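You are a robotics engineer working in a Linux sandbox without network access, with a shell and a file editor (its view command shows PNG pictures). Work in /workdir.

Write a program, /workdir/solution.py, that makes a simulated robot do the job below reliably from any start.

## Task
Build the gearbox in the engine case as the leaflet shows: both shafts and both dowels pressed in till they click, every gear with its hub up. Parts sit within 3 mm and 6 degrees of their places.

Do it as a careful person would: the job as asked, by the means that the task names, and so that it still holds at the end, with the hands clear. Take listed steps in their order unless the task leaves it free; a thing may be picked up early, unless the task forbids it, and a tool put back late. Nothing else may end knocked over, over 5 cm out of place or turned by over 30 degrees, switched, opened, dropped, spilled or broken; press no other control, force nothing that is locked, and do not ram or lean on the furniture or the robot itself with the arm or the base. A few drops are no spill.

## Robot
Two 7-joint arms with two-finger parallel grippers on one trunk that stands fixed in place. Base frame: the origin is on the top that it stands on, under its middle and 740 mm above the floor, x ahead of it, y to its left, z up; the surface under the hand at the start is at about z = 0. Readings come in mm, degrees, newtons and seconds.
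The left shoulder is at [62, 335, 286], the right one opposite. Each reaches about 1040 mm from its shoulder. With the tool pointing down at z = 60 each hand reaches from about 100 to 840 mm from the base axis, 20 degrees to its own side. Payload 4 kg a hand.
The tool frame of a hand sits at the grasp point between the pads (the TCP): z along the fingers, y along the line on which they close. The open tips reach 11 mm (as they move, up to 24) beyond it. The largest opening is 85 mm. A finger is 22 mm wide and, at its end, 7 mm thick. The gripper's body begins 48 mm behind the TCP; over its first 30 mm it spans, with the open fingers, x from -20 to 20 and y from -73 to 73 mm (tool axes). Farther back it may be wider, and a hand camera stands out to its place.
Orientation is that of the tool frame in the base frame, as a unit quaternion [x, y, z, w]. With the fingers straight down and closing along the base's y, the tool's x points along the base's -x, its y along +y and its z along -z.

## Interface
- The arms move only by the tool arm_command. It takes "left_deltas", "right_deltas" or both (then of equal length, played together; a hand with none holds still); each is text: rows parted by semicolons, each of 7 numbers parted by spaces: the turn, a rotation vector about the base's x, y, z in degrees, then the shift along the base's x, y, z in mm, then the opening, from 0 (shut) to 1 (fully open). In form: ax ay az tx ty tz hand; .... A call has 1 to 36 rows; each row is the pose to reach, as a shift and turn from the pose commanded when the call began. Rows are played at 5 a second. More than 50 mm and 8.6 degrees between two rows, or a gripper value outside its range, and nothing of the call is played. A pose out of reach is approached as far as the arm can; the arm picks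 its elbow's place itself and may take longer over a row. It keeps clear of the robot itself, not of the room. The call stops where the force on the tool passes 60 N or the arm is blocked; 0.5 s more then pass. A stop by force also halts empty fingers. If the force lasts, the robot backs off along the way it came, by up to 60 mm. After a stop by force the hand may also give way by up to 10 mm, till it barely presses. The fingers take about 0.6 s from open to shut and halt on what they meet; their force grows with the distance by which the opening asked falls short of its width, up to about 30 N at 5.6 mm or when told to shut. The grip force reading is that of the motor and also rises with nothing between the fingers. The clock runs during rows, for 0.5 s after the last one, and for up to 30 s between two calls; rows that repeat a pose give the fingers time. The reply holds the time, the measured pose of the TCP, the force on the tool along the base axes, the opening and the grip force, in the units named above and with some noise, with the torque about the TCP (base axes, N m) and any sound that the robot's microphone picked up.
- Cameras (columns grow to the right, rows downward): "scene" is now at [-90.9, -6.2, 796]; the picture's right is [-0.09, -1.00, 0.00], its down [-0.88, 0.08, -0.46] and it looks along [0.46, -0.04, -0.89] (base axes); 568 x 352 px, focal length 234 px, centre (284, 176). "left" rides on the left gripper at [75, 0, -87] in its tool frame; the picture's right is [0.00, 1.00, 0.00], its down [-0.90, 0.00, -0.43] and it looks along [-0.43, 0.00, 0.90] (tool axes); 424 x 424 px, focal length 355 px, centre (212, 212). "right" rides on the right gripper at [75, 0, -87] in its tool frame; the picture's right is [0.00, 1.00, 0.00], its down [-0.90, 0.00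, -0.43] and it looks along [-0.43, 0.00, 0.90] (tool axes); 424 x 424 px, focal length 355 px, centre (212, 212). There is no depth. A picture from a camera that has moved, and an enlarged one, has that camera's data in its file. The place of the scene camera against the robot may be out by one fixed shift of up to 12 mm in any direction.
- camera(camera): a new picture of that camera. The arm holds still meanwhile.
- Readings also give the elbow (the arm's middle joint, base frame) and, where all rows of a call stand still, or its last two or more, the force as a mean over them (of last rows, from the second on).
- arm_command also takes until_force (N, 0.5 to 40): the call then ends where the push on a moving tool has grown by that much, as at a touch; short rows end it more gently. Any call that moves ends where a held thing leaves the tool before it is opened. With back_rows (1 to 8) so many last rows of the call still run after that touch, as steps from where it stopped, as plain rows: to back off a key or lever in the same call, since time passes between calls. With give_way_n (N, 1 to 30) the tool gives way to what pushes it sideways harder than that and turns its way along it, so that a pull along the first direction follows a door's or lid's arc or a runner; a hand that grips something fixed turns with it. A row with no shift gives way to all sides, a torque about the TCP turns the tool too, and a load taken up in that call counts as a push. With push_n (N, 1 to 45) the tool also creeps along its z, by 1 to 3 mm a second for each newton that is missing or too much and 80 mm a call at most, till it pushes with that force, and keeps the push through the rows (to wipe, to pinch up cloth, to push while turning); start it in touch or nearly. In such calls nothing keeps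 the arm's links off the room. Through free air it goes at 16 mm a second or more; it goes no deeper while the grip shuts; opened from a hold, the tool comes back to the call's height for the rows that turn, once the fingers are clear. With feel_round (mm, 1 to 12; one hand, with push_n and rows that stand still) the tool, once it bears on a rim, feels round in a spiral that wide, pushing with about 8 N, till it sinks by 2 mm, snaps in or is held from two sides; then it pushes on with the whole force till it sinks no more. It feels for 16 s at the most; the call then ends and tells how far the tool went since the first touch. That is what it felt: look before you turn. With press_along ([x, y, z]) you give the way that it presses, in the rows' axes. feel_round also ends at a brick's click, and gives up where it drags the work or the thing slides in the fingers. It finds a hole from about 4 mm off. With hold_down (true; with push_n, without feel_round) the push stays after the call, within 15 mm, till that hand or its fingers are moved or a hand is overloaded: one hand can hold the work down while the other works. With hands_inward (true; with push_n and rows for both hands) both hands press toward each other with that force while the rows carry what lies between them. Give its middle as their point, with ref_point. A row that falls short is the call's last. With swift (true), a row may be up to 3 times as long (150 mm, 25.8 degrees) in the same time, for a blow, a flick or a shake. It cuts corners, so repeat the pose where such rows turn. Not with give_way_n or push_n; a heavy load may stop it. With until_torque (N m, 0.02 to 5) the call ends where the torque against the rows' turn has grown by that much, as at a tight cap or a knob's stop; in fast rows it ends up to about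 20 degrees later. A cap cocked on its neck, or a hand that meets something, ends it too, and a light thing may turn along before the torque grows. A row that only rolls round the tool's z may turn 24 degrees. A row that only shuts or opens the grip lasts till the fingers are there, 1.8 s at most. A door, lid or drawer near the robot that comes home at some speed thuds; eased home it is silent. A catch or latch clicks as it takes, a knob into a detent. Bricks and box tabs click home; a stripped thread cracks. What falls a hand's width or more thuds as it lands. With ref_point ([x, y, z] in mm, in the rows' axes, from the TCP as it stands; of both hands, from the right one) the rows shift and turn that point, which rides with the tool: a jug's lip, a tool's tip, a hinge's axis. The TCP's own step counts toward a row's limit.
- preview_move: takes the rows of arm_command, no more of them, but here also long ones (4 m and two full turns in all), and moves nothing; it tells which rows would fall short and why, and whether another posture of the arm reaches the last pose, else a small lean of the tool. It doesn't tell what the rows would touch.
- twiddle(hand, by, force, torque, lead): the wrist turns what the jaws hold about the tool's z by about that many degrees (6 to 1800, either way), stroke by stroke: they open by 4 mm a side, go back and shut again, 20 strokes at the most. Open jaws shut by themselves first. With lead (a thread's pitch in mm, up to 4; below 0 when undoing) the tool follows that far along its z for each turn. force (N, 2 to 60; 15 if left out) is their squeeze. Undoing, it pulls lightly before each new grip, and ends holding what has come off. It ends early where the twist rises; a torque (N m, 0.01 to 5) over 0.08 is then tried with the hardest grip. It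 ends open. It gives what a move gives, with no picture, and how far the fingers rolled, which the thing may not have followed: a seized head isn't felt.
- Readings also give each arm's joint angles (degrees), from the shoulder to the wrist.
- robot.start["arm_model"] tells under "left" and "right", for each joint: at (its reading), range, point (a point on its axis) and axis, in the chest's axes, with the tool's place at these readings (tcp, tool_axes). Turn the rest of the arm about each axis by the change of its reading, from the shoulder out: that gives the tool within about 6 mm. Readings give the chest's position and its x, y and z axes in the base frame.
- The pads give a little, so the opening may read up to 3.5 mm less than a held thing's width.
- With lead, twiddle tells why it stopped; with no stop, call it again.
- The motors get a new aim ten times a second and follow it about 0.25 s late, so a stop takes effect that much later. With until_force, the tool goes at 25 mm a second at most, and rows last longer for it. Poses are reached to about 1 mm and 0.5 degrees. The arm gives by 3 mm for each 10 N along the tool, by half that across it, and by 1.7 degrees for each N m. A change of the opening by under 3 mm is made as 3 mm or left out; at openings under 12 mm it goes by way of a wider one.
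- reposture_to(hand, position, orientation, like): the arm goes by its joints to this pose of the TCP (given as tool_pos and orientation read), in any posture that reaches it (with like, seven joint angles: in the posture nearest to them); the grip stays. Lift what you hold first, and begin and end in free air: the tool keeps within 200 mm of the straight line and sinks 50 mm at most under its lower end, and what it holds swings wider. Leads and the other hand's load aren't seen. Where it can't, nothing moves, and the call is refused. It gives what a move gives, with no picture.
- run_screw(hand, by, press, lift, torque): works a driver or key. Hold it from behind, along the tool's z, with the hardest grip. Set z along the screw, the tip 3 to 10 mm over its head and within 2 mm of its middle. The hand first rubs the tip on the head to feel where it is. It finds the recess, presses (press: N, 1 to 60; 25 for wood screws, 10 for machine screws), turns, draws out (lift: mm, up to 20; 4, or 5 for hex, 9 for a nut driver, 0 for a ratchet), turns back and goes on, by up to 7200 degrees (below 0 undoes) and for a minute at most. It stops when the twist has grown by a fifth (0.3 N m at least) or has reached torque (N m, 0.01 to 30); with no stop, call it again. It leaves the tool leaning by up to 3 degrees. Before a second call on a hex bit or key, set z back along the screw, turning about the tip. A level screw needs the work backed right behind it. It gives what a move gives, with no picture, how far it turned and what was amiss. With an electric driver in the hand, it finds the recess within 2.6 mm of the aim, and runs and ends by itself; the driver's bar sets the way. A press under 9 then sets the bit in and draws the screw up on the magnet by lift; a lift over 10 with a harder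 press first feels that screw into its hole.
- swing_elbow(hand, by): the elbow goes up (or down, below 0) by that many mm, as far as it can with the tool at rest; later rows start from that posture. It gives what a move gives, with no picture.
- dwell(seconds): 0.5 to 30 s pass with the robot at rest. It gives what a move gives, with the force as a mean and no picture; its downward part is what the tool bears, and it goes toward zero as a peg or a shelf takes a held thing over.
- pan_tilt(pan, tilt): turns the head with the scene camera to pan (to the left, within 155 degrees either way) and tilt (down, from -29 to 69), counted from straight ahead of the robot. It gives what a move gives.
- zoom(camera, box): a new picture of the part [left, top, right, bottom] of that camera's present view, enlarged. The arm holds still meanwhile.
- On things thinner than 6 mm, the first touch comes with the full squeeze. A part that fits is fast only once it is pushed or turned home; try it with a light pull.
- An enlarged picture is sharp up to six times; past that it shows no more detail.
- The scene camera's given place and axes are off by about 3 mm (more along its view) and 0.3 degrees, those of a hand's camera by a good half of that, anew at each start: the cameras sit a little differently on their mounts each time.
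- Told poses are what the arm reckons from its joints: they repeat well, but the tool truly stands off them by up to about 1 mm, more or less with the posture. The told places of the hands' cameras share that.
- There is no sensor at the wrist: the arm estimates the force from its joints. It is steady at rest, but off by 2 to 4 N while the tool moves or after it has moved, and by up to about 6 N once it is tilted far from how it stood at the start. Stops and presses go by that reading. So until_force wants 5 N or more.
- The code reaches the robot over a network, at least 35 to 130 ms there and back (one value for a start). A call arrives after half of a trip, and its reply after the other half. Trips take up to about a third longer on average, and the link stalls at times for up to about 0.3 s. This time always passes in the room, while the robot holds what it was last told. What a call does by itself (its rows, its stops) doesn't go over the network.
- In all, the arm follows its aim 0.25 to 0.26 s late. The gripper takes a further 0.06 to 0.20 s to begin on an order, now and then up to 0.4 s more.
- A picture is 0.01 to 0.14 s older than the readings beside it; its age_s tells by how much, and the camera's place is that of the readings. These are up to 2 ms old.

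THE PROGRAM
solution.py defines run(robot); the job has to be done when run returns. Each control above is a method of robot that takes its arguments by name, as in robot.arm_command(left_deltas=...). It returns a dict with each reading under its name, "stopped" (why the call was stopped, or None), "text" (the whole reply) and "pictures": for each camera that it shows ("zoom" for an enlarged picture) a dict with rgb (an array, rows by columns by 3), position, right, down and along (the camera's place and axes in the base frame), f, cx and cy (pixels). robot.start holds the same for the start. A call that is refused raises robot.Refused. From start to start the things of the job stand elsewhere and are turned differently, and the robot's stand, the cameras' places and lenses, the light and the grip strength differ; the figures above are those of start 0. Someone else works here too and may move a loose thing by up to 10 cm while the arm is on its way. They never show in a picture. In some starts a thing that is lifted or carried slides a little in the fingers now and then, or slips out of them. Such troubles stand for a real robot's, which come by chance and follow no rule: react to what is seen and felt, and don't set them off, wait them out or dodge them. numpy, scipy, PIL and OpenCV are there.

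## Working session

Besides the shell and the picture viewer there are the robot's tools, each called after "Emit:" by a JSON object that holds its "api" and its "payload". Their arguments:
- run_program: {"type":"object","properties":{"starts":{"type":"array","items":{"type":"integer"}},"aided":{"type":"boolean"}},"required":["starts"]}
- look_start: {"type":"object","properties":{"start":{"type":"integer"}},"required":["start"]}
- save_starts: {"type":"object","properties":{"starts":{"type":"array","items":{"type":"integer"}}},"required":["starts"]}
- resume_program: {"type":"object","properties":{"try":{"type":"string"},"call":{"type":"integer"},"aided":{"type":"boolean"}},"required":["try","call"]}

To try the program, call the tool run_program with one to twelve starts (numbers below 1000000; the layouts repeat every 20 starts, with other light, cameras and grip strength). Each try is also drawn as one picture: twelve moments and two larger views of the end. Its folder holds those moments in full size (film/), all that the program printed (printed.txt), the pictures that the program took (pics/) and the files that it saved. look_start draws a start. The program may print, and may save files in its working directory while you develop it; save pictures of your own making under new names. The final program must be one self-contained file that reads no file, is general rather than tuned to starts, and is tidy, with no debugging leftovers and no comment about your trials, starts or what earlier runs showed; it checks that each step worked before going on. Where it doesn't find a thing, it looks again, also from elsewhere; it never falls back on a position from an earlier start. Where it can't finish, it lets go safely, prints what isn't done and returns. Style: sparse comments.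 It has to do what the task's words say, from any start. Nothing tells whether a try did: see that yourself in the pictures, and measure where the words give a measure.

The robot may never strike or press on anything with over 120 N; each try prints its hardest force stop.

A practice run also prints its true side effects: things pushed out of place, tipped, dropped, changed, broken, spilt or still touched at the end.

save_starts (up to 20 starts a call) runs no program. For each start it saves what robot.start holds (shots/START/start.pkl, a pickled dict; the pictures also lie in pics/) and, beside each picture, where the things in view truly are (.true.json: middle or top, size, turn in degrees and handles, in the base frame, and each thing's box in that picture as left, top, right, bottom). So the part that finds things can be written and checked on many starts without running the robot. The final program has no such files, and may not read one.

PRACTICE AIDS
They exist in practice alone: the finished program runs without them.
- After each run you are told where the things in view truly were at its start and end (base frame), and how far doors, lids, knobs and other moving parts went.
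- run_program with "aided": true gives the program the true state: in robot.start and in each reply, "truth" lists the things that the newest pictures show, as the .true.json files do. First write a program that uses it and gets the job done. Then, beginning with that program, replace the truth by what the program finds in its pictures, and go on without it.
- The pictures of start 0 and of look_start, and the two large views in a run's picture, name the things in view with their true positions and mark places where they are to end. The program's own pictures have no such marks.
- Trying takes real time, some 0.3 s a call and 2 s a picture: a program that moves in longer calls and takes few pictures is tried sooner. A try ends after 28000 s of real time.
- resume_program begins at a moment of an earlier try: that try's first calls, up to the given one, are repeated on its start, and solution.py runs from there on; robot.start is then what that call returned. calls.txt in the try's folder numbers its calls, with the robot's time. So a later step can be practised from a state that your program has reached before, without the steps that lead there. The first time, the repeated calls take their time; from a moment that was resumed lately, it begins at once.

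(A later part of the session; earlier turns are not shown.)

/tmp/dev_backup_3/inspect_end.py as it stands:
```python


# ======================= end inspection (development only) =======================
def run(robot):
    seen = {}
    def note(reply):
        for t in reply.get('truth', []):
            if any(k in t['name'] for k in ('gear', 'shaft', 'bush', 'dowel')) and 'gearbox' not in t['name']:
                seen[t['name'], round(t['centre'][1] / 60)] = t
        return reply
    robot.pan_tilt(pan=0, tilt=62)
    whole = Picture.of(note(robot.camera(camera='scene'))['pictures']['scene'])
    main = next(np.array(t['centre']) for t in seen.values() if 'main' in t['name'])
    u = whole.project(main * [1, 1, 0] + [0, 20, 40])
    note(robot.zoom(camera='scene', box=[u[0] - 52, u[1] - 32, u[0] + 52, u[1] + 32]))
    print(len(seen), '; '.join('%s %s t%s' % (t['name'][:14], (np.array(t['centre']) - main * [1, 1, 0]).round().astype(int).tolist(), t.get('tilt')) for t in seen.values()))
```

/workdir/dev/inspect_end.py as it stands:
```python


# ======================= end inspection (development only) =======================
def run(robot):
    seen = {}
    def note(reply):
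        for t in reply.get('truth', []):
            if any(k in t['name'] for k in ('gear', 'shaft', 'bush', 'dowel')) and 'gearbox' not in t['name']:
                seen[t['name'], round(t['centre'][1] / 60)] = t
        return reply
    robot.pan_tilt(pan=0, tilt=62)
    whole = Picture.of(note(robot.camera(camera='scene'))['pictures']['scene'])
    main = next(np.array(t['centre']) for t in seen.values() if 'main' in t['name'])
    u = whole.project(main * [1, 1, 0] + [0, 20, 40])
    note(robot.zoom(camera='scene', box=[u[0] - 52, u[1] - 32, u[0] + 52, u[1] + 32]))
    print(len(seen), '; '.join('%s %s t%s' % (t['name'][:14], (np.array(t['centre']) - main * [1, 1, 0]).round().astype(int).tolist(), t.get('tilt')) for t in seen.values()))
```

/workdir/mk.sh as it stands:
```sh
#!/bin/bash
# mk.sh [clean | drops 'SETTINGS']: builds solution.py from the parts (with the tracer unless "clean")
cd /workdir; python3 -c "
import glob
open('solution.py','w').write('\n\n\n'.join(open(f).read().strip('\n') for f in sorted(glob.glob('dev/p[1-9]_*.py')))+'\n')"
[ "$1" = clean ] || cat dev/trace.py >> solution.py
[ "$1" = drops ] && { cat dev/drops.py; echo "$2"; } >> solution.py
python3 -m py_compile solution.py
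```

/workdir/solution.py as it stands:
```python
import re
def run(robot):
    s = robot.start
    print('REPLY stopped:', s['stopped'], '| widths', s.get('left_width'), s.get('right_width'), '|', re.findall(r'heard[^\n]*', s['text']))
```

Emit:
{"api": "resume_program", "payload": {"try": "059_start246", "call": 100}}

```text
start 246: the program ran to its end; ended at 188 s after 0 calls; force stops 0; side effects: none; picture: runs/081_start246/film.png
truly, at the start (base frame, mm): largest silver gear middle [175.0, 319.0, 20.0], turned 154.0 degrees; small black gear middle [439.0, 88.0, 15.0], turned 49.0 degrees; large silver gear middle [200.0, 437.0, 8.0], turned -54.0 degrees; middle black gear middle [194.0, -245.0, 20.0], turned 138.0 degrees; small silver gear middle [423.0, 176.0, 20.0], turned 103.0 degrees; large black gear middle [121.0, -70.0, 8.0], turned 12.0 degrees; smallest silver gear middle [134.0, 196.0, 8.0], turned 145.0 degrees; bronze bush middle [351.0, -172.0, 18.0], turned 95.0 degrees; black main shaft middle [390.0, -130.0, 71.0], turned -90.0 degrees; silver countershaft middle [390.0, -190.0, 71.0], turned -90.0 degrees; hollow dowel middle [392.0, 229.0, 17.0], turned -38.0 degrees; hollow dowel middle [422.0, -162.0, 17.0], turned 177.0 degrees; gearbox leaflet middle [575.0, 47.0, 133.0], turned -88.0 degrees; gearbox parts board middle [300.0, 60.0, 15.0], turned -90.0 degrees; left engine case middle [271.0, 60.0, 27.0], turned -90.0 degrees; orange shop t-shirt middle [357.0, 633.0, 44.0], its own corners (two of the hem, then the upper outer ends) [[349.0, 727.0, 3.0], [376.0, 623.0, 2.0], [229.0, 714.0, 12.0], [417.0, 702.0, 1.0]], the middle of its top edge [325.0, 523.0, 5.0], 12% lying open
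truly, at the end (base frame, mm): largest silver gear middle [275.0, -3.0, 44.0], turned 136.0 degrees; small black gear middle [440.0, 88.0, 15.0], turned 49.0 degrees; large silver gear middle [246.0, 422.0, 16.0], turned -81.0 degrees; middle black gear middle [194.0, -245.0, 20.0], turned 138.0 degrees; small silver gear middle [423.0, 176.0, 20.0], turned 103.0 degrees; large black gear middle [121.0, -70.0, 8.0], turned 12.0 degrees; smallest silver gear middle [134.0, 196.0, 8.0], turned 145.0 degrees; bronze bush middle [351.0, -172.0, 18.0], turned 95.0 degrees; black main shaft middle [275.0, 38.0, 75.0], turned -46.0 degrees; silver countershaft middle [275.0, -3.0, 75.0], turned -59.0 degrees; hollow dowel middle [392.0, 229.0, 17.0], turned -38.0 degrees; orange shop t-shirt middle [357.0, 633.0, 44.0], its own corners (two of the hem, then the upper outer ends) [[349.0, 727.0, 3.0], [376.0, 623.0, 2.0], [229.0, 714.0, 12.0], [417.0, 702.0, 1.0]], the middle of its top edge [325.0, 523.0, 5.0], 12% lying open; left engine case middle [271.0, 60.0, 27.0], turned -90.0 degrees; gearbox parts board middle [300.0, 60.0, 15.0], turned -90.0 degrees
REPLY stopped: stopped (left hand): the held thing left the tool; the commanded pose is now the measured one | widths 2.9 72.4 | ['heard: thud']
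```

```bash
cd /workdir; ./mk.sh clean; md5sum solution.py /tmp/final_v2.py
```

```text
fafbd73e20d9eb2fab67fe3fd53af6cd  solution.py
fafbd73e20d9eb2fab67fe3fd53af6cd  /tmp/final_v2.py
```

Emit:
{"api": "run_program", "payload": {"starts": [248,249,250,253,255,256,257,259,260,261,264,265]}}

```text
start 248: the program ran to its end; ended at 493 s after 307 calls; force stops 0; side effects: none; picture: runs/082_start248/film.png
truly, at the start (base frame, mm): largest silver gear middle [126.0, 190.0, 8.0], turned 3.0 degrees; small black gear middle [418.0, 128.0, 20.0], turned 112.0 degrees; large silver gear middle [422.0, 381.0, 20.0], turned 166.0 degrees; middle black gear middle [207.0, -198.0, 20.0], turned 61.0 degrees; small silver gear middle [356.0, 265.0, 20.0], turned -143.0 degrees; large black gear middle [310.0, -174.0, 20.0], turned -51.0 degrees; smallest silver gear middle [219.0, 396.0, 20.0], turned 159.0 degrees; bronze bush middle [272.0, -248.0, 18.0], turned -113.0 degrees; black main shaft middle [390.0, -130.0, 71.0], turned -90.0 degrees; silver countershaft middle [390.0, -190.0, 71.0], turned -90.0 degrees; hollow dowel middle [273.0, -121.0, 17.0], turned -105.0 degrees; hollow dowel middle [298.0, -97.0, 17.0], turned 2.0 degrees; gearbox leaflet middle [566.0, 108.0, 133.0], turned -93.0 degrees; left engine case middle [271.0, 60.0, 27.0], turned -90.0 degrees; gearbox parts board middle [300.0, 60.0, 15.0], turned -90.0 degrees; orange shop t-shirt middle [357.0, 633.0, 44.0], its own corners (two of the hem, then the upper outer ends) [[349.0, 727.0, 3.0], [376.0, 623.0, 2.0], [229.0, 714.0, 12.0], [417.0, 702.0, 1.0]], the middle of its top edge [325.0, 523.0, 5.0], 12% lying open
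truly, at the end (base frame, mm): largest silver gear middle [275.0, -3.0, 44.0], turned -40.0 degrees; small black gear middle [275.0, 38.0, 60.0], turned 109.0 degrees; large silver gear middle [275.0, -3.0, 60.0], turned 45.0 degrees; small silver gear middle [275.0, -3.0, 76.0], turned 172.0 degrees; large black gear middle [275.0, 38.0, 92.0], turned -36.0 degrees; smallest silver gear middle [275.0, -3.0, 92.0], turned 98.0 degrees; black main shaft middle [275.0, 38.0, 75.0], turned -60.0 degrees; hollow dowel middle [318.0, -36.0, 41.0], turned -46.0 degrees; orange shop t-shirt middle [357.0, 633.0, 44.0], its own corners (two of the hem, then the upper outer ends) [[349.0, 727.0, 3.0], [376.0, 623.0, 2.0], [229.0, 714.0, 12.0], [417.0, 702.0, 1.0]], the middle of its top edge [325.0, 523.0, 5.0], 12% lying open

start 249: the program ran to its end; ended at 562 s after 338 calls; force stops 0; side effects: none; picture: runs/082_start249/film.png
truly, at the start (base frame, mm): largest silver gear middle [199.0, 174.0, 15.0], turned -164.0 degrees; small black gear middle [328.0, -264.0, 20.0], turned 144.0 degrees; large silver gear middle [369.0, 290.0, 20.0], turned 35.0 degrees; middle black gear middle [199.0, -371.0, 8.0], turned -20.0 degrees; small silver gear middle [449.0, 67.0, 20.0], turned 7.0 degrees; large black gear middle [184.0, -36.0, 8.0], turned 155.0 degrees; smallest silver gear middle [209.0, 294.0, 15.0], turned 32.0 degrees; bronze bush middle [452.0, -379.0, 18.0], turned 115.0 degrees; black main shaft middle [440.0, -230.0, 71.0], turned -90.0 degrees; silver countershaft middle [440.0, -290.0, 71.0], turned -90.0 degrees; hollow dowel middle [410.0, 125.0, 17.0], turned -168.0 degrees; hollow dowel middle [479.0, -125.0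, 17.0], turned -140.0 degrees; gearbox leaflet middle [613.0, -43.0, 133.0], turned -89.0 degrees; left engine case middle [321.0, -40.0, 27.0], turned -90.0 degrees; gearbox parts board middle [350.0, -40.0, 15.0], turned -90.0 degrees
truly, at the end (base frame, mm): largest silver gear middle [325.0, -103.0, 44.0], turned 156.0 degrees; large silver gear middle [325.0, -103.0, 60.0], turned -8.0 degrees; small silver gear middle [326.0, -103.0, 76.0], turned -38.0 degrees; large black gear middle [325.0, -62.0, 92.0], turned 80.0 degrees; smallest silver gear middle [325.0, -103.0, 92.0], turned -30.0 degrees; black main shaft middle [325.0, -62.0, 75.0], turned -45.0 degrees; hollow dowel middle [291.0, 47.0, 41.0], turned -73.0 degrees; hollow dowel middle [368.0, -136.0, 41.0], turned -143.0 degrees; orange shop t-shirt middle [408.0, 533.0, 44.0], its own corners (two of the hem, then the upper outer ends) [[400.0, 627.0, 3.0], [426.0, 523.0, 2.0], [279.0, 614.0, 12.0], [467.0, 602.0, 1.0]], the middle of its top edge [376.0, 423.0, 5.0], 12% lying open

start 250: the program ran to its end; ended at 606 s after 350 calls; force stops 0; side effects: none; picture: runs/082_start250/film.png
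truly, at the start (base frame, mm): largest silver gear middle [194.0, 416.0, 14.0], turned -166.0 degrees; small black gear middle [366.0, -44.0, 20.0], turned 77.0 degrees; large silver gear middle [367.0, 342.0, 20.0], turned 32.0 degrees; middle black gear middle [177.0, -195.0, 8.0], turned -22.0 degrees; small silver gear middle [467.0, 8.0, 20.0], turned 98.0 degrees; large black gear middle [197.0, 84.0, 8.0], turned 83.0 degrees; smallest silver gear middle [183.0, 323.0, 8.0], turned -14.0 degrees; bronze bush middle [298.0, -233.0, 18.0], turned 85.0 degrees; black main shaft middle [440.0, -80.0, 71.0], turned -90.0 degrees; silver countershaft middle [440.0, -140.0, 71.0], turned -90.0 degrees; hollow dowel middle [416.0, 24.0, 19.0], turned -85.0 degrees; hollow dowel middle [507.0, 175.0, 5.0], turned -47.0 degrees; left engine case middle [321.0, 110.0, 27.0], turned -90.0 degrees; gearbox parts board middle [350.0, 110.0, 15.0], turned -90.0 degrees; gearbox leaflet middle [625.0, 110.0, 133.0], turned -90.0 degrees; orange shop t-shirt middle [407.0, 683.0, 44.0], its own corners (two of the hem, then the upper outer ends) [[399.0, 777.0, 3.0], [426.0, 673.0, 2.0], [278.0, 764.0, 12.0], [467.0, 752.0, 1.0]], the middle of its top edge [375.0, 573.0, 5.0], 12% lying open
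truly, at the end (base frame, mm): largest silver gear middle [325.0, 47.0, 44.0], turned 135.0 degrees; large silver gear middle [325.0, 47.0, 60.0], turned -58.0 degrees; small silver gear middle [325.0, 47.0, 76.0], turned 113.0 degrees; large black gear middle [325.0, 88.0, 92.0], turned 169.0 degrees; smallest silver gear middle [325.0, 47.0, 92.0], turned 45.0 degrees; black main shaft middle [325.0, 88.0, 75.0], turned -45.0 degrees; hollow dowel middle [368.0, 14.0, 41.0], turned 177.0 degrees; orange shop t-shirt middle [407.0, 683.0, 44.0], its own corners (two of the hem, then the upper outer ends) [[399.0, 777.0, 3.0], [426.0, 673.0, 2.0], [278.0, 764.0, 12.0], [467.0, 752.0, 1.0]], the middle of its top edge [375.0, 573.0, 5.0], 12% lying open

start 253: the program ran to its end; ended at 563 s after 322 calls; force stops 0; side effects: none; picture: runs/082_start253/film.png
truly, at the start (base frame, mm): largest silver gear middle [230.0, 222.0, 20.0], turned 82.0 degrees; small black gear middle [473.0, -137.0, 20.0], turned -142.0 degrees; large silver gear middle [432.0, 219.0, 20.0], turned 101.0 degrees; middle black gear middle [211.0, -322.0, 16.0], turned -54.0 degrees; small silver gear middle [434.0, 62.0, 21.0], turned 167.0 degrees; large black gear middle [174.0, -119.0, 8.0], turned 80.0 degrees; smallest silver gear middle [237.0, 294.0, 20.0], turned 159.0 degrees; bronze bush middle [297.0, -424.0, 6.0], turned 25.0 degrees; black main shaft middle [440.0, -230.0, 71.0], turned -90.0 degrees; silver countershaft middle [440.0, -290.0, 71.0], turned -90.0 degrees; hollow dowel middle [404.0, 117.0, 17.0], turned 135.0 degrees; hollow dowel middle [468.0, 119.0, 17.0], turned 177.0 degrees; left engine case middle [321.0, -40.0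, 27.0], turned -90.0 degrees; gearbox parts board middle [350.0, -40.0, 15.0], turned -90.0 degrees; gearbox leaflet middle [628.0, -20.0, 133.0], turned -89.0 degrees
truly, at the end (base frame, mm): largest silver gear middle [325.0, -103.0, 44.0], turned 81.0 degrees; small black gear middle [325.0, -62.0, 60.0], turned -116.0 degrees; large silver gear middle [326.0, -103.0, 60.0], turned 111.0 degrees; small silver gear middle [325.0, -103.0, 76.0], turned 122.0 degrees; large black gear middle [325.0, -61.0, 92.0], turned 140.0 degrees; smallest silver gear middle [326.0, -103.0, 92.0], turned -171.0 degrees; black main shaft middle [325.0, -62.0, 75.0], turned -76.0 degrees; hollow dowel middle [368.0, -136.0, 41.0], turned -14.0 degrees; hollow dowel middle [291.0, 47.0, 41.0], turned -28.0 degrees; orange shop t-shirt middle [407.0, 533.0, 44.0], its own corners (two of the hem, then the upper outer ends) [[399.0, 627.0, 3.0], [426.0, 523.0, 2.0], [279.0, 614.0, 12.0], [467.0, 602.0, 1.0]], the middle of its top edge [376.0, 423.0, 5.0], 12% lying open

start 255: the program ran to its end; ended at 674 s after 386 calls; force stops 0; side effects: none; picture: runs/082_start255/film.png
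truly, at the start (base frame, mm): largest silver gear middle [246.0, 279.0, 20.0], turned -178.0 degrees; small black gear middle [472.0, -74.0, 20.0], turned -35.0 degrees; large silver gear middle [371.0, 417.0, 18.0], turned 98.0 degrees; middle black gear middle [256.0, -263.0, 20.0], turned -176.0 degrees; small silver gear middle [487.0, 148.0, 17.0], turned 16.0 degrees; large black gear middle [205.0, -13.0, 15.0], turned 164.0 degrees; smallest silver gear middle [204.0, 186.0, 14.0], turned 57.0 degrees; bronze bush middle [394.0, -201.0, 18.0], turned -164.0 degrees; black main shaft middle [440.0, -130.0, 71.0], turned -90.0 degrees; silver countershaft middle [440.0, -190.0, 71.0], turned -90.0 degrees; hollow dowel middle [489.0, 16.0, 5.0], turned -162.0 degrees; hollow dowel middle [341.0, 201.0, 18.0], turned -1.0 degrees; left engine case middle [321.0, 60.0, 27.0], turned -90.0 degrees; gearbox parts board middle [350.0, 60.0, 15.0], turned -90.0 degrees; gearbox leaflet middle [625.0, 60.0, 133.0], turned -90.0 degrees
truly, at the end (base frame, mm): largest silver gear middle [325.0, -3.0, 44.0], turned -166.0 degrees; small black gear middle [325.0, 38.0, 60.0], turned -23.0 degrees; large silver gear middle [325.0, -3.0, 60.0], turned 65.0 degrees; small silver gear middle [325.0, -3.0, 76.0], turned -46.0 degrees; large black gear middle [325.0, 38.0, 92.0], turned 60.0 degrees; smallest silver gear middle [325.0, -3.0, 92.0], turned -34.0 degrees; hollow dowel middle [368.0, -36.0, 41.0], turned 39.0 degrees; hollow dowel middle [291.0, 147.0, 41.0], turned -89.0 degrees; orange shop t-shirt middle [408.0, 633.0, 44.0], its own corners (two of the hem, then the upper outer ends) [[400.0, 727.0, 3.0], [426.0, 623.0, 2.0], [279.0, 714.0, 12.0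], [467.0, 702.0, 1.0]], the middle of its top edge [376.0, 523.0, 5.0], 12% lying open

start 256: the program ran to its end; ended at 607 s after 354 calls; force stops 0; side effects: none; picture: runs/082_start256/film.png
truly, at the start (base frame, mm): largest silver gear middle [213.0, 366.0, 18.0], turned -88.0 degrees; small black gear middle [454.0, -16.0, 20.0], turned 43.0 degrees; large silver gear middle [422.0, 423.0, 16.0], turned 99.0 degrees; middle black gear middle [244.0, -270.0, 20.0], turned 43.0 degrees; small silver gear middle [444.0, 275.0, 20.0], turned 70.0 degrees; large black gear middle [190.0, 36.0, 8.0], turned -127.0 degrees; smallest silver gear middle [188.0, 186.0, 8.0], turned -170.0 degrees; bronze bush middle [401.0, -267.0, 18.0], turned -117.0 degrees; black main shaft middle [440.0, -130.0, 71.0], turned -90.0 degrees; silver countershaft middle [440.0, -190.0, 71.0], turned -90.0 degrees; hollow dowel middle [431.0, 169.0, 17.0], turned 168.0 degrees; hollow dowel middle [477.0, -167.0, 17.0], turned -112.0 degrees; left engine case middle [321.0, 60.0, 27.0], turned -90.0 degrees; gearbox parts board middle [350.0, 60.0, 15.0], turned -90.0 degrees; gearbox leaflet middle [615.0, 54.0, 133.0], turned -90.0 degrees
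truly, at the end (base frame, mm): largest silver gear middle [325.0, -3.0, 44.0], turned -88.0 degrees; large silver gear middle [325.0, -3.0, 60.0], turned 81.0 degrees; small silver gear middle [325.0, -3.0, 76.0], turned -5.0 degrees; large black gear middle [325.0, 38.0, 92.0], turned 143.0 degrees; smallest silver gear middle [325.0, -3.0, 92.0], turned 114.0 degrees; black main shaft middle [325.0, 38.0, 75.0], turned -45.0 degrees; hollow dowel middle [291.0, 147.0, 41.0], turned 90.0 degrees; hollow dowel middle [368.0, -36.0, 41.0], turned -19.0 degrees; orange shop t-shirt middle [408.0, 633.0, 44.0], its own corners (two of the hem, then the upper outer ends) [[400.0, 727.0, 3.0], [426.0, 623.0, 2.0], [279.0, 714.0, 12.0], [467.0, 702.0, 1.0]], the middle of its top edge [376.0, 523.0, 5.0], 12% lying open

start 257: the program ran to its end; ended at 566 s after 345 calls; force stops 0; side effects: none; picture: runs/082_start257/film.png
truly, at the start (base frame, mm): largest silver gear middle [196.0, 332.0, 15.0], turned -67.0 degrees; small black gear middle [387.0, -125.0, 20.0], turned -11.0 degrees; large silver gear middle [449.0, 409.0, 20.0], turned 75.0 degrees; middle black gear middle [245.0, -266.0, 20.0], turned -80.0 degrees; small silver gear middle [447.0, 172.0, 20.0], turned -84.0 degrees; large black gear middle [202.0, -105.0, 14.0], turned 71.0 degrees; smallest silver gear middle [242.0, 217.0, 20.0], turned 98.0 degrees; bronze bush middle [360.0, -254.0, 18.0], turned 88.0 degrees; black main shaft middle [440.0, -130.0, 71.0], turned -90.0 degrees; silver countershaft middle [440.0, -190.0, 71.0], turned -90.0 degrees; hollow dowel middle [392.0, -166.0, 17.0], turned -10.0 degrees; hollow dowel middle [468.0, -52.0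, 17.0], turned 104.0 degrees; gearbox leaflet middle [609.0, 140.0, 133.0], turned -92.0 degrees; left engine case middle [321.0, 60.0, 27.0], turned -90.0 degrees; gearbox parts board middle [350.0, 60.0, 15.0], turned -90.0 degrees; orange shop t-shirt middle [407.0, 633.0, 44.0], its own corners (two of the hem, then the upper outer ends) [[399.0, 727.0, 3.0], [426.0, 623.0, 2.0], [279.0, 714.0, 12.0], [467.0, 702.0, 1.0]], the middle of its top edge [375.0, 523.0, 5.0], 12% lying open
truly, at the end (base frame, mm): largest silver gear middle [325.0, -3.0, 44.0], turned -82.0 degrees; large silver gear middle [325.0, -3.0, 60.0], turned -6.0 degrees; small silver gear middle [325.0, -3.0, 76.0], turned -129.0 degrees; large black gear middle [326.0, 38.0, 92.0], turned 160.0 degrees; smallest silver gear middle [325.0, -3.0, 92.0], turned 98.0 degrees; bronze bush middle [325.0, -3.0, 105.0], turned 57.0 degrees; black main shaft middle [325.0, 38.0, 75.0], turned -41.0 degrees; silver countershaft middle [325.0, -3.0, 75.0], turned -95.0 degrees; hollow dowel middle [368.0, -36.0, 41.0], turned 6.0 degrees; orange shop t-shirt middle [407.0, 633.0, 44.0], its own corners (two of the hem, then the upper outer ends) [[399.0, 727.0, 3.0], [426.0, 623.0, 2.0], [279.0, 714.0, 12.0], [467.0, 702.0, 1.0]], the middle of its top edge [375.0, 523.0, 5.0], 12% lying open

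start 259: the program ran to its end; ended at 644 s after 364 calls; force stops 0; side effects: none; picture: runs/082_start259/film.png
truly, at the start (base frame, mm): largest silver gear middle [208.0, 175.0, 20.0], turned -15.0 degrees; small black gear middle [446.0, -137.0, 8.0], turned 51.0 degrees; large silver gear middle [253.0, 274.0, 20.0], turned 116.0 degrees; middle black gear middle [191.0, -313.0, 20.0], turned -18.0 degrees; small silver gear middle [354.0, 164.0, 20.0], turned 73.0 degrees; large black gear middle [134.0, -133.0, 8.0], turned 170.0 degrees; smallest silver gear middle [142.0, 252.0, 8.0], turned 105.0 degrees; bronze bush middle [418.0, -365.0, 18.0], turned 115.0 degrees; black main shaft middle [390.0, -230.0, 71.0], turned -90.0 degrees; silver countershaft middle [390.0, -290.0, 71.0], turned -90.0 degrees; hollow dowel middle [407.0, -164.0, 17.0], turned 49.0 degrees; hollow dowel middle [444.0, 122.0, 5.0], turned -107.0 degrees; gearbox leaflet middle [575.0, -40.0, 133.0], turned -90.0 degrees; gearbox parts board middle [300.0, -40.0, 15.0], turned -90.0 degrees; left engine case middle [271.0, -40.0, 27.0], turned -90.0 degrees
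truly, at the end (base frame, mm): largest silver gear middle [275.0, -103.0, 44.0], turned -9.0 degrees; large silver gear middle [275.0, -103.0, 60.0], turned 145.0 degrees; small silver gear middle [276.0, -103.0, 76.0], turned 27.0 degrees; large black gear middle [275.0, -61.0, 92.0], turned -115.0 degrees; smallest silver gear middle [276.0, -103.0, 92.0], turned 30.0 degrees; black main shaft middle [275.0, -62.0, 75.0], turned -62.0 degrees; hollow dowel middle [318.0, -136.0, 41.0], turned -108.0 degrees; orange shop t-shirt middle [357.0, 533.0, 44.0], its own corners (two of the hem, then the upper outer ends) [[349.0, 627.0, 3.0], [376.0, 523.0, 2.0], [229.0, 614.0, 12.0], [417.0, 602.0, 1.0]], the middle of its top edge [326.0, 423.0, 5.0], 12% lying open

start 260: the program ran to its end; ended at 552 s after 328 calls; force stops 0; side effects: none; picture: runs/082_start260/film.png
truly, at the start (base frame, mm): largest silver gear middle [201.0, 300.0, 15.0], turned 144.0 degrees; small black gear middle [457.0, -138.0, 20.0], turned -168.0 degrees; large silver gear middle [341.0, 234.0, 20.0], turned -17.0 degrees; middle black gear middle [275.0, -330.0, 20.0], turned -90.0 degrees; small silver gear middle [441.0, 57.0, 20.0], turned 95.0 degrees; large black gear middle [200.0, -289.0, 14.0], turned -86.0 degrees; smallest silver gear middle [233.0, 156.0, 20.0], turned 115.0 degrees; bronze bush middle [297.0, -425.0, 6.0], turned 160.0 degrees; black main shaft middle [440.0, -230.0, 71.0], turned -90.0 degrees; silver countershaft middle [440.0, -290.0, 71.0], turned -90.0 degrees; hollow dowel middle [500.0, 59.0, 5.0], turned 135.0 degrees; hollow dowel middle [420.0, -115.0, 17.0], turned -4.0 degrees; gearbox leaflet middle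 [625.0, -40.0, 133.0], turned -90.0 degrees; left engine case middle [321.0, -40.0, 27.0], turned -90.0 degrees; gearbox parts board middle [350.0, -40.0, 15.0], turned -90.0 degrees
truly, at the end (base frame, mm): largest silver gear middle [325.0, -103.0, 44.0], turned 108.0 degrees; large silver gear middle [325.0, -103.0, 60.0], turned -94.0 degrees; small silver gear middle [325.0, -103.0, 76.0], turned 50.0 degrees; large black gear middle [325.0, -62.0, 92.0], turned -41.0 degrees; smallest silver gear middle [325.0, -103.0, 92.0], turned 101.0 degrees; bronze bush middle [325.0, -103.0, 105.0], turned 159.0 degrees; black main shaft middle [325.0, -62.0, 75.0], turned -46.0 degrees; silver countershaft middle [325.0, -103.0, 75.0], turned -45.0 degrees; hollow dowel middle [368.0, -136.0, 41.0], turned -119.0 degrees; orange shop t-shirt middle [408.0, 533.0, 44.0], its own corners (two of the hem, then the upper outer ends) [[400.0, 627.0, 3.0], [426.0, 523.0, 2.0], [279.0, 614.0, 12.0], [467.0, 602.0, 1.0]], the middle of its top edge [376.0, 423.0, 5.0], 12% lying open

start 261: the program ran to its end; ended at 567 s after 326 calls; force stops 0; side effects: none; picture: runs/082_start261/film.png
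truly, at the start (base frame, mm): largest silver gear middle [223.0, 175.0, 20.0], turned -74.0 degrees; small black gear middle [384.0, -223.0, 20.0], turned -66.0 degrees; large silver gear middle [427.0, 305.0, 20.0], turned 36.0 degrees; middle black gear middle [185.0, -326.0, 8.0], turned -21.0 degrees; small silver gear middle [475.0, 84.0, 20.0], turned -78.0 degrees; large black gear middle [180.0, -84.0, 8.0], turned 13.0 degrees; smallest silver gear middle [269.0, 288.0, 20.0], turned -101.0 degrees; bronze bush middle [245.0, -422.0, 6.0], turned -161.0 degrees; black main shaft middle [440.0, -230.0, 71.0], turned -90.0 degrees; silver countershaft middle [440.0, -290.0, 71.0], turned -90.0 degrees; hollow dowel middle [461.0, -137.0, 17.0], turned 101.0 degrees; hollow dowel middle [424.0, -31.0, 18.0], turned -73.0 degrees; left engine case middle [321.0, -40.0, 27.0], turned -90.0 degrees; gearbox parts board middle [350.0, -40.0, 15.0], turned -90.0 degrees; gearbox leaflet middle [618.0, -31.0, 133.0], turned -90.0 degrees
truly, at the end (base frame, mm): largest silver gear middle [325.0, -103.0, 44.0], turned -117.0 degrees; large silver gear middle [325.0, -103.0, 60.0], turned -15.0 degrees; small silver gear middle [325.0, -103.0, 76.0], turned -123.0 degrees; large black gear middle [325.0, -62.0, 92.0], turned -62.0 degrees; smallest silver gear middle [325.0, -103.0, 92.0], turned -72.0 degrees; black main shaft middle [325.0, -62.0, 75.0], turned -30.0 degrees; hollow dowel middle [368.0, -136.0, 41.0], turned 122.0 degrees; hollow dowel middle [291.0, 47.0, 41.0], turned 139.0 degrees; orange shop t-shirt middle [408.0, 533.0, 44.0], its own corners (two of the hem, then the upper outer ends) [[400.0, 627.0, 3.0], [426.0, 523.0, 2.0],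 [279.0, 614.0, 12.0], [467.0, 602.0, 1.0]], the middle of its top edge [376.0, 423.0, 5.0], 12% lying open

start 264: the program ran to its end; ended at 647 s after 363 calls; force stops 0; side effects: none; picture: runs/082_start264/film.png
truly, at the start (base frame, mm): largest silver gear middle [235.0, 286.0, 20.0], turned -122.0 degrees; small black gear middle [449.0, 34.0, 20.0], turned 32.0 degrees; large silver gear middle [430.0, 296.0, 20.0], turned -16.0 degrees; middle black gear middle [183.0, -326.0, 8.0], turned 73.0 degrees; small silver gear middle [469.0, 101.0, 20.0], turned 113.0 degrees; large black gear middle [199.0, -107.0, 14.0], turned -139.0 degrees; smallest silver gear middle [191.0, 185.0, 8.0], turned -30.0 degrees; bronze bush middle [203.0, -418.0, 6.0], turned 160.0 degrees; black main shaft middle [440.0, -230.0, 71.0], turned -90.0 degrees; silver countershaft middle [440.0, -290.0, 71.0], turned -90.0 degrees; hollow dowel middle [310.0, 118.0, 17.0], turned 146.0 degrees; hollow dowel middle [501.0, 177.0, 5.0], turned 177.0 degrees; left engine case middle [321.0, -40.0, 27.0], turned -90.0 degrees; gearbox parts board middle [350.0, -40.0, 15.0], turned -90.0 degrees; gearbox leaflet middle [621.0, 4.0, 133.0], turned -87.0 degrees
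truly, at the end (base frame, mm): largest silver gear middle [325.0, -103.0, 44.0], turned -154.0 degrees; small black gear middle [325.0, -62.0, 60.0], turned 36.0 degrees; large silver gear middle [325.0, -103.0, 60.0], turned -121.0 degrees; small silver gear middle [325.0, -103.0, 76.0], turned 52.0 degrees; large black gear middle [325.0, -62.0, 92.0], turned -51.0 degrees; smallest silver gear middle [325.0, -103.0, 92.0], turned -104.0 degrees; black main shaft middle [325.0, -62.0, 75.0], turned -45.0 degrees; silver countershaft middle [325.0, -103.0, 75.0], turned -48.0 degrees; hollow dowel middle [368.0, -136.0, 41.0], turned 74.0 degrees; hollow dowel middle [291.0, 47.0, 41.0], turned -113.0 degrees; orange shop t-shirt middle [408.0, 533.0, 44.0], its own corners (two of the hem, then the upper outer ends) [[400.0, 627.0, 3.0], [426.0, 523.0, 2.0], [279.0, 614.0, 12.0], [467.0, 602.0, 1.0]], the middle of its top edge [376.0, 423.0, 5.0], 12% lying open

start 265: the program ran to its end; ended at 601 s after 335 calls; force stops 0; side effects: none; picture: runs/082_start265/film.png
truly, at the start (base frame, mm): largest silver gear middle [144.0, 133.0, 14.0], turned -160.0 degrees; small black gear middle [306.0, -141.0, 20.0], turned -180.0 degrees; large silver gear middle [394.0, 325.0, 20.0], turned 13.0 degrees; middle black gear middle [162.0, -321.0, 16.0], turned 68.0 degrees; small silver gear middle [390.0, -100.0, 20.0], turned -51.0 degrees; large black gear middle [150.0, -91.0, 14.0], turned 67.0 degrees; smallest silver gear middle [159.0, 214.0, 15.0], turned 48.0 degrees; bronze bush middle [243.0, -380.0, 6.0], turned -27.0 degrees; black main shaft middle [390.0, -180.0, 71.0], turned -90.0 degrees; silver countershaft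 middle [390.0, -240.0, 71.0], turned -90.0 degrees; hollow dowel middle [373.0, 134.0, 18.0], turned 75.0 degrees; gearbox leaflet middle [558.0, 21.0, 133.0], turned -94.0 degrees; gearbox parts board middle [300.0, 10.0, 15.0], turned -90.0 degrees; left engine case middle [271.0, 10.0, 27.0], turned -90.0 degrees
truly, at the end (base frame, mm): largest silver gear middle [275.0, -53.0, 44.0], turned 171.0 degrees; large silver gear middle [275.0, -53.0, 60.0], turned 63.0 degrees; small silver gear middle [275.0, -53.0, 76.0], turned -51.0 degrees; large black gear middle [275.0, -12.0, 92.0], turned -174.0 degrees; smallest silver gear middle [276.0, -53.0, 92.0], turned -31.0 degrees; black main shaft middle [275.0, -12.0, 75.0], turned -60.0 degrees; hollow dowel middle [318.0, -86.0, 41.0], turned -23.0 degrees; orange shop t-shirt middle [357.0, 583.0, 44.0], its own corners (two of the hem, then the upper outer ends) [[349.0, 677.0, 3.0], [376.0, 573.0, 2.0], [229.0, 664.0, 12.0], [417.0, 652.0, 1.0]], the middle of its top edge [326.0, 473.0, 5.0], 12% lying open
```

```bash
cd /workdir; for d in runs/082*; do echo $d calls $(wc -l < $d/calls.txt) printed $(wc -c < $d/printed.txt) surveys $(grep pan_tilt $d/calls.txt | awk '{printf "%s ", $1}'); done; cat /tmp/final_v2.py dev/inspect_end.py > solution.py
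```

```text
runs/082_start248 calls 307 printed 0 surveys 13
runs/082_start249 calls 338 printed 0 surveys 13 44 120
runs/082_start250 calls 350 printed 0 surveys 13 255
runs/082_start253 calls 322 printed 0 surveys 13
runs/082_start255 calls 386 printed 0 surveys 13 261
runs/082_start256 calls 354 printed 0 surveys 13 156
runs/082_start257 calls 345 printed 0 surveys 13 102
runs/082_start259 calls 364 printed 0 surveys 13
runs/082_start260 calls 328 printed 0 surveys 13
runs/082_start261 calls 325 printed 0 surveys 13
runs/082_start264 calls 363 printed 0 surveys 13 156
runs/082_start265 calls 335 printed 0 surveys 13
```

Emit:
{"api": "resume_program", "payload": {"try": "082_start248", "call": 307, "aided": true}}

```text
start 248: the program ran to its end; ended at 494 s after 3 calls; force stops 0; side effects: none; picture: runs/083_start248/film.png
truly, at the start (base frame, mm): largest silver gear middle [126.0, 190.0, 8.0], turned 3.0 degrees; small black gear middle [418.0, 128.0, 20.0], turned 112.0 degrees; large silver gear middle [422.0, 381.0, 20.0], turned 166.0 degrees; middle black gear middle [207.0, -198.0, 20.0], turned 61.0 degrees; small silver gear middle [356.0, 265.0, 20.0], turned -143.0 degrees; large black gear middle [310.0, -174.0, 20.0], turned -51.0 degrees; smallest silver gear middle [219.0, 396.0, 20.0], turned 159.0 degrees; bronze bush middle [272.0, -248.0, 18.0], turned -113.0 degrees; black main shaft middle [390.0, -130.0, 71.0], turned -90.0 degrees; silver countershaft middle [390.0, -190.0, 71.0], turned -90.0 degrees; hollow dowel middle [273.0, -121.0, 17.0], turned -105.0 degrees; hollow dowel middle [298.0, -97.0, 17.0], turned 2.0 degrees; gearbox leaflet middle [566.0, 108.0, 133.0], turned -93.0 degrees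; left engine case middle [271.0, 60.0, 27.0], turned -90.0 degrees; gearbox parts board middle [300.0, 60.0, 15.0], turned -90.0 degrees; orange shop t-shirt middle [357.0, 633.0, 44.0], its own corners (two of the hem, then the upper outer ends) [[349.0, 727.0, 3.0], [376.0, 623.0, 2.0], [229.0, 714.0, 12.0], [417.0, 702.0, 1.0]], the middle of its top edge [325.0, 523.0, 5.0], 12% lying open
truly, at the end (base frame, mm): largest silver gear middle [275.0, -3.0, 44.0], turned -40.0 degrees; small black gear middle [275.0, 38.0, 60.0], turned 109.0 degrees; large silver gear middle [275.0, -3.0, 60.0], turned 45.0 degrees; middle black gear middle [276.0, 38.0, 76.0], turned 60.0 degrees; small silver gear middle [275.0, -3.0, 76.0], turned 172.0 degrees; large black gear middle [275.0, 38.0, 92.0], turned -36.0 degrees; smallest silver gear middle [275.0, -3.0, 92.0], turned 98.0 degrees; bronze bush middle [275.0, -3.0, 105.0], turned -68.0 degrees; black main shaft middle [275.0, 38.0, 75.0], turned -60.0 degrees; silver countershaft middle [275.0, -3.0, 75.0], turned -75.0 degrees; hollow dowel middle [318.0, -36.0, 41.0], turned -46.0 degrees; hollow dowel middle [241.0, 147.0, 41.0], turned 57.0 degrees; orange shop t-shirt middle [357.0, 633.0, 44.0], its own corners (two of the hem, then the upper outer ends) [[349.0, 727.0, 3.0], [376.0, 623.0, 2.0], [229.0, 714.0, 12.0], [417.0, 702.0, 1.0]], the middle of its top edge [325.0, 523.0, 5.0], 12% lying open
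12 largest silver [0, -41, 44] t0; small black ge [0, 0, 60] t0; large silver g [0, -41, 60] t0; small silver g [0, -41, 76] t0; large black ge [0, 0, 92] t0; smallest silve [0, -41, 92] t0; bronze bush [0, -41, 105] t0; black main sha [0, 0, 75] t0; silver counter [0, -41, 75] t0; hollow dowel [43, -74, 41] t180; hollow dowel [-34, 109, 41] t0; middle black g [1, 0, 76] t0
```

Emit:
{"api": "resume_program", "payload": {"try": "082_start249", "call": 338, "aided": true}}

```text
start 249: the program ran to its end; ended at 564 s after 3 calls; force stops 0; side effects: none; picture: runs/084_start249/film.png
truly, at the start (base frame, mm): largest silver gear middle [199.0, 174.0, 15.0], turned -164.0 degrees; small black gear middle [328.0, -264.0, 20.0], turned 144.0 degrees; large silver gear middle [369.0, 290.0, 20.0], turned 35.0 degrees; middle black gear middle [199.0, -371.0, 8.0], turned -20.0 degrees; small silver gear middle [449.0, 67.0, 20.0], turned 7.0 degrees; large black gear middle [184.0, -36.0, 8.0], turned 155.0 degrees; smallest silver gear middle [209.0, 294.0, 15.0], turned 32.0 degrees; bronze bush middle [452.0, -379.0, 18.0], turned 115.0 degrees; black main shaft middle [440.0, -230.0, 71.0], turned -90.0 degrees; silver countershaft middle [440.0, -290.0, 71.0], turned -90.0 degrees; hollow dowel middle [410.0, 125.0, 17.0], turned -168.0 degrees; hollow dowel middle [479.0, -125.0, 17.0], turned -140.0 degrees; gearbox leaflet middle [613.0, -43.0, 133.0], turned -89.0 degrees; left engine case middle [321.0, -40.0, 27.0], turned -90.0 degrees; gearbox parts board middle [350.0, -40.0, 15.0], turned -90.0 degrees
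truly, at the end (base frame, mm): largest silver gear middle [325.0, -103.0, 44.0], turned 156.0 degrees; small black gear middle [325.0, -62.0, 60.0], turned 158.0 degrees; large silver gear middle [325.0, -103.0, 60.0], turned -8.0 degrees; middle black gear middle [325.0, -62.0, 76.0], turned 67.0 degrees; small silver gear middle [326.0, -103.0, 76.0], turned -38.0 degrees; large black gear middle [325.0, -62.0, 92.0], turned 80.0 degrees; smallest silver gear middle [325.0, -103.0, 92.0], turned -30.0 degrees; bronze bush middle [325.0, -103.0, 105.0], turned -148.0 degrees; black main shaft middle [325.0, -62.0, 75.0], turned -45.0 degrees; silver countershaft middle [325.0, -103.0, 75.0], turned -31.0 degrees; hollow dowel middle [291.0, 47.0, 41.0], turned -73.0 degrees; hollow dowel middle [368.0, -136.0, 41.0], turned -143.0 degrees; orange shop t-shirt middle [408.0, 533.0, 44.0], its own corners (two of the hem, then the upper outer ends) [[400.0, 627.0, 3.0], [426.0, 523.0, 2.0], [279.0, 614.0, 12.0], [467.0, 602.0, 1.0]], the middle of its top edge [376.0, 423.0, 5.0], 12% lying open
12 largest silver [0, -41, 44] t0; large silver g [0, -41, 60] t0; small silver g [1, -41, 76] t0; large black ge [0, 0, 92] t0; smallest silve [0, -41, 92] t0; bronze bush [0, -41, 105] t0; black main sha [0, 0, 75] t0; silver counter [0, -41, 75] t0; hollow dowel [-34, 109, 41] t180; hollow dowel [43, -74, 41] t0; small black ge [0, 0, 60] t0; middle black g [0, 0, 76] t0
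```

Emit:
{"api": "resume_program", "payload": {"try": "082_start250", "call": 350, "aided": true}}

```text
start 250: the program ran to its end; ended at 607 s after 3 calls; force stops 0; side effects: none; picture: runs/085_start250/film.png
truly, at the start (base frame, mm): largest silver gear middle [194.0, 416.0, 14.0], turned -166.0 degrees; small black gear middle [366.0, -44.0, 20.0], turned 77.0 degrees; large silver gear middle [367.0, 342.0, 20.0], turned 32.0 degrees; middle black gear middle [177.0, -195.0, 8.0], turned -22.0 degrees; small silver gear middle [467.0, 8.0, 20.0], turned 98.0 degrees; large black gear middle [197.0, 84.0, 8.0], turned 83.0 degrees; smallest silver gear middle [183.0, 323.0, 8.0], turned -14.0 degrees; bronze bush middle [298.0, -233.0, 18.0], turned 85.0 degrees; black main shaft middle [440.0, -80.0, 71.0], turned -90.0 degrees; silver countershaft middle [440.0, -140.0, 71.0], turned -90.0 degrees; hollow dowel middle [416.0, 24.0, 19.0], turned -85.0 degrees; hollow dowel middle [507.0, 175.0, 5.0], turned -47.0 degrees; left engine case middle [321.0, 110.0, 27.0], turned -90.0 degrees; gearbox parts board middle [350.0, 110.0, 15.0], turned -90.0 degrees; gearbox leaflet middle [625.0, 110.0, 133.0], turned -90.0 degrees; orange shop t-shirt middle [407.0, 683.0, 44.0], its own corners (two of the hem, then the upper outer ends) [[399.0, 777.0, 3.0], [426.0, 673.0, 2.0], [278.0, 764.0, 12.0], [467.0, 752.0, 1.0]], the middle of its top edge [375.0, 573.0, 5.0], 12% lying open
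truly, at the end (base frame, mm): largest silver gear middle [325.0, 47.0, 44.0], turned 135.0 degrees; small black gear middle [325.0, 88.0, 60.0], turned 75.0 degrees; large silver gear middle [325.0, 47.0, 60.0], turned -58.0 degrees; middle black gear middle [325.0, 88.0, 76.0], turned 38.0 degrees; small silver gear middle [325.0, 47.0, 76.0], turned 113.0 degrees; large black gear middle [325.0, 88.0, 92.0], turned 169.0 degrees; smallest silver gear middle [325.0, 47.0, 92.0], turned 45.0 degrees; bronze bush middle [325.0, 47.0, 105.0], turned 70.0 degrees; black main shaft middle [325.0, 88.0, 75.0], turned -45.0 degrees; silver countershaft middle [325.0, 47.0, 75.0], turned -90.0 degrees; hollow dowel middle [291.0, 197.0, 41.0], turned -25.0 degrees; hollow dowel middle [368.0, 14.0, 41.0], turned 177.0 degrees; orange shop t-shirt middle [407.0, 683.0, 44.0], its own corners (two of the hem, then the upper outer ends) [[399.0, 777.0, 3.0], [426.0, 673.0, 2.0], [278.0, 764.0, 12.0], [467.0, 752.0, 1.0]], the middle of its top edge [375.0, 573.0, 5.0], 12% lying open
12 largest silver [0, -41, 44] t0; small black ge [0, 0, 60] t0; large silver g [0, -41, 60] t0; small silver g [0, -41, 76] t0; large black ge [0, 0, 92] t0; smallest silve [0, -41, 92] t0; black main sha [0, 0, 75] t0; silver counter [0, -41, 75] t0; hollow dowel [-34, 109, 41] t0; hollow dowel [43, -74, 41] t0; middle black g [0, 0, 76] t0; bronze bush [0, -41, 105] t0
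```

Emit:
{"api": "resume_program", "payload": {"try": "082_start253", "call": 322, "aided": true}}

```text
start 253: the program ran to its end; ended at 564 s after 3 calls; force stops 0; side effects: none; picture: runs/086_start253/film.png
truly, at the start (base frame, mm): largest silver gear middle [230.0, 222.0, 20.0], turned 82.0 degrees; small black gear middle [473.0, -137.0, 20.0], turned -142.0 degrees; large silver gear middle [432.0, 219.0, 20.0], turned 101.0 degrees; middle black gear middle [211.0, -322.0, 16.0], turned -54.0 degrees; small silver gear middle [434.0, 62.0, 21.0], turned 167.0 degrees; large black gear middle [174.0, -119.0, 8.0], turned 80.0 degrees; smallest silver gear middle [237.0, 294.0, 20.0], turned 159.0 degrees; bronze bush middle [297.0, -424.0, 6.0], turned 25.0 degrees; black main shaft middle [440.0, -230.0, 71.0], turned -90.0 degrees; silver countershaft middle [440.0, -290.0, 71.0], turned -90.0 degrees; hollow dowel middle [404.0, 117.0, 17.0], turned 135.0 degrees; hollow dowel middle [468.0, 119.0, 17.0], turned 177.0 degrees; left engine case middle [321.0, -40.0, 27.0], turned -90.0 degrees; gearbox parts board middle [350.0, -40.0, 15.0], turned -90.0 degrees; gearbox leaflet middle [628.0, -20.0, 133.0], turned -89.0 degrees
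truly, at the end (base frame, mm): largest silver gear middle [325.0, -103.0, 44.0], turned 81.0 degrees; small black gear middle [325.0, -62.0, 60.0], turned -116.0 degrees; large silver gear middle [326.0, -103.0, 60.0], turned 111.0 degrees; middle black gear middle [325.0, -61.0, 76.0], turned 11.0 degrees; small silver gear middle [325.0, -103.0, 76.0], turned 122.0 degrees; large black gear middle [325.0, -61.0, 92.0], turned 140.0 degrees; smallest silver gear middle [326.0, -103.0, 92.0], turned -171.0 degrees; bronze bush middle [326.0, -103.0, 105.0], turned 9.0 degrees; black main shaft middle [325.0, -62.0, 75.0], turned -76.0 degrees; silver countershaft middle [325.0, -103.0, 75.0], turned -59.0 degrees; hollow dowel middle [368.0, -136.0, 41.0], turned -14.0 degrees; hollow dowel middle [291.0, 47.0, 41.0], turned -28.0 degrees; orange shop t-shirt middle [407.0, 533.0, 44.0], its own corners (two of the hem, then the upper outer ends) [[399.0, 627.0, 3.0], [426.0, 523.0, 2.0], [279.0, 614.0, 12.0], [467.0, 602.0, 1.0]], the middle of its top edge [376.0, 423.0, 5.0], 12% lying open
12 largest silver [0, -41, 44] t0; small black ge [0, 0, 60] t0; large silver g [1, -41, 60] t0; small silver g [0, -41, 76] t0; large black ge [0, 1, 92] t0; smallest silve [1, -41, 92] t0; bronze bush [1, -41, 105] t0; black main sha [0, 0, 75] t0; silver counter [0, -41, 75] t0; hollow dowel [43, -74, 41] t180; hollow dowel [-34, 109, 41] t180; middle black g [0, 1, 76] t0
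```

Emit:
{"api": "resume_program", "payload": {"try": "082_start255", "call": 386, "aided": true}}

```text
start 255: the program ran to its end; ended at 675 s after 3 calls; force stops 0; side effects: none; picture: runs/087_start255/film.png
truly, at the start (base frame, mm): largest silver gear middle [246.0, 279.0, 20.0], turned -178.0 degrees; small black gear middle [472.0, -74.0, 20.0], turned -35.0 degrees; large silver gear middle [371.0, 417.0, 18.0], turned 98.0 degrees; middle black gear middle [256.0, -263.0, 20.0], turned -176.0 degrees; small silver gear middle [487.0, 148.0, 17.0], turned 16.0 degrees; large black gear middle [205.0, -13.0, 15.0], turned 164.0 degrees; smallest silver gear middle [204.0, 186.0, 14.0], turned 57.0 degrees; bronze bush middle [394.0, -201.0, 18.0], turned -164.0 degrees; black main shaft middle [440.0, -130.0, 71.0], turned -90.0 degrees; silver countershaft middle [440.0, -190.0, 71.0], turned -90.0 degrees; hollow dowel middle [489.0, 16.0, 5.0], turned -162.0 degrees; hollow dowel middle [341.0, 201.0, 18.0], turned -1.0 degrees; left engine case middle [321.0, 60.0, 27.0], turned -90.0 degrees; gearbox parts board middle [350.0, 60.0, 15.0], turned -90.0 degrees; gearbox leaflet middle [625.0, 60.0, 133.0], turned -90.0 degrees
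truly, at the end (base frame, mm): largest silver gear middle [325.0, -3.0, 44.0], turned -166.0 degrees; small black gear middle [325.0, 38.0, 60.0], turned -23.0 degrees; large silver gear middle [325.0, -3.0, 60.0], turned 65.0 degrees; middle black gear middle [325.0, 38.0, 76.0], turned -116.0 degrees; small silver gear middle [325.0, -3.0, 76.0], turned -46.0 degrees; large black gear middle [325.0, 38.0, 92.0], turned 60.0 degrees; smallest silver gear middle [325.0, -3.0, 92.0], turned -34.0 degrees; bronze bush middle [325.0, -3.0, 105.0], turned -118.0 degrees; black main shaft middle [325.0, 38.0, 75.0], turned -44.0 degrees; silver countershaft middle [325.0, -3.0, 75.0], turned -45.0 degrees; hollow dowel middle [368.0, -36.0, 41.0], turned 39.0 degrees; hollow dowel middle [291.0, 147.0, 41.0], turned -89.0 degrees; orange shop t-shirt middle [408.0, 633.0, 44.0], its own corners (two of the hem, then the upper outer ends) [[400.0, 727.0, 3.0], [426.0, 623.0, 2.0], [279.0, 714.0, 12.0], [467.0, 702.0, 1.0]], the middle of its top edge [376.0, 523.0, 5.0], 12% lying open
12 largest silver [0, -41, 44] t0; small black ge [0, 0, 60] t0; large silver g [0, -41, 60] t0; middle black g [0, 0, 76] t0; small silver g [0, -41, 76] t0; large black ge [0, 0, 92] t0; smallest silve [0, -41, 92] t0; bronze bush [0, -41, 105] t0; black main sha [0, 0, 75] t0; silver counter [0, -41, 75] t0; hollow dowel [43, -74, 41] t180; hollow dowel [-34, 109, 41] t0
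```

Emit:
{"api": "resume_program", "payload": {"try": "082_start256", "call": 354, "aided": true}}

```text
start 256: the program ran to its end; ended at 608 s after 3 calls; force stops 0; side effects: none; picture: runs/088_start256/film.png
truly, at the start (base frame, mm): largest silver gear middle [213.0, 366.0, 18.0], turned -88.0 degrees; small black gear middle [454.0, -16.0, 20.0], turned 43.0 degrees; large silver gear middle [422.0, 423.0, 16.0], turned 99.0 degrees; middle black gear middle [244.0, -270.0, 20.0], turned 43.0 degrees; small silver gear middle [444.0, 275.0, 20.0], turned 70.0 degrees; large black gear middle [190.0, 36.0, 8.0], turned -127.0 degrees; smallest silver gear middle [188.0, 186.0, 8.0], turned -170.0 degrees; bronze bush middle [401.0, -267.0, 18.0], turned -117.0 degrees; black main shaft middle [440.0, -130.0, 71.0], turned -90.0 degrees; silver countershaft middle [440.0, -190.0, 71.0], turned -90.0 degrees; hollow dowel middle [431.0, 169.0, 17.0], turned 168.0 degrees; hollow dowel middle [477.0, -167.0, 17.0], turned -112.0 degrees; left engine case middle [321.0, 60.0, 27.0], turned -90.0 degrees; gearbox parts board middle [350.0, 60.0, 15.0], turned -90.0 degrees; gearbox leaflet middle [615.0, 54.0, 133.0], turned -90.0 degrees
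truly, at the end (base frame, mm): largest silver gear middle [325.0, -3.0, 44.0], turned -88.0 degrees; small black gear middle [325.0, 38.0, 60.0], turned 32.0 degrees; large silver gear middle [325.0, -3.0, 60.0], turned 81.0 degrees; middle black gear middle [325.0, 38.0, 76.0], turned 93.0 degrees; small silver gear middle [325.0, -3.0, 76.0], turned -5.0 degrees; large black gear middle [325.0, 38.0, 92.0], turned 143.0 degrees; smallest silver gear middle [325.0, -3.0, 92.0], turned 114.0 degrees; bronze bush middle [325.0, -3.0, 105.0], turned -72.0 degrees; black main shaft middle [325.0, 38.0, 75.0], turned -45.0 degrees; silver countershaft middle [325.0, -3.0, 75.0], turned -90.0 degrees; hollow dowel middle [291.0, 147.0, 41.0], turned 90.0 degrees; hollow dowel middle [368.0, -36.0, 41.0], turned -19.0 degrees; orange shop t-shirt middle [408.0, 633.0, 44.0], its own corners (two of the hem, then the upper outer ends) [[400.0, 727.0, 3.0], [426.0, 623.0, 2.0], [279.0, 714.0, 12.0], [467.0, 702.0, 1.0]], the middle of its top edge [376.0, 523.0, 5.0], 12% lying open
12 largest silver [0, -41, 44] t0; small black ge [0, 0, 60] t0; large silver g [0, -41, 60] t0; middle black g [0, 0, 76] t0; small silver g [0, -41, 76] t0; large black ge [0, 0, 92] t0; smallest silve [0, -41, 92] t0; bronze bush [0, -41, 105] t0; black main sha [0, 0, 75] t0; silver counter [0, -41, 75] t0; hollow dowel [-34, 109, 41] t0; hollow dowel [43, -74, 41] t180
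```

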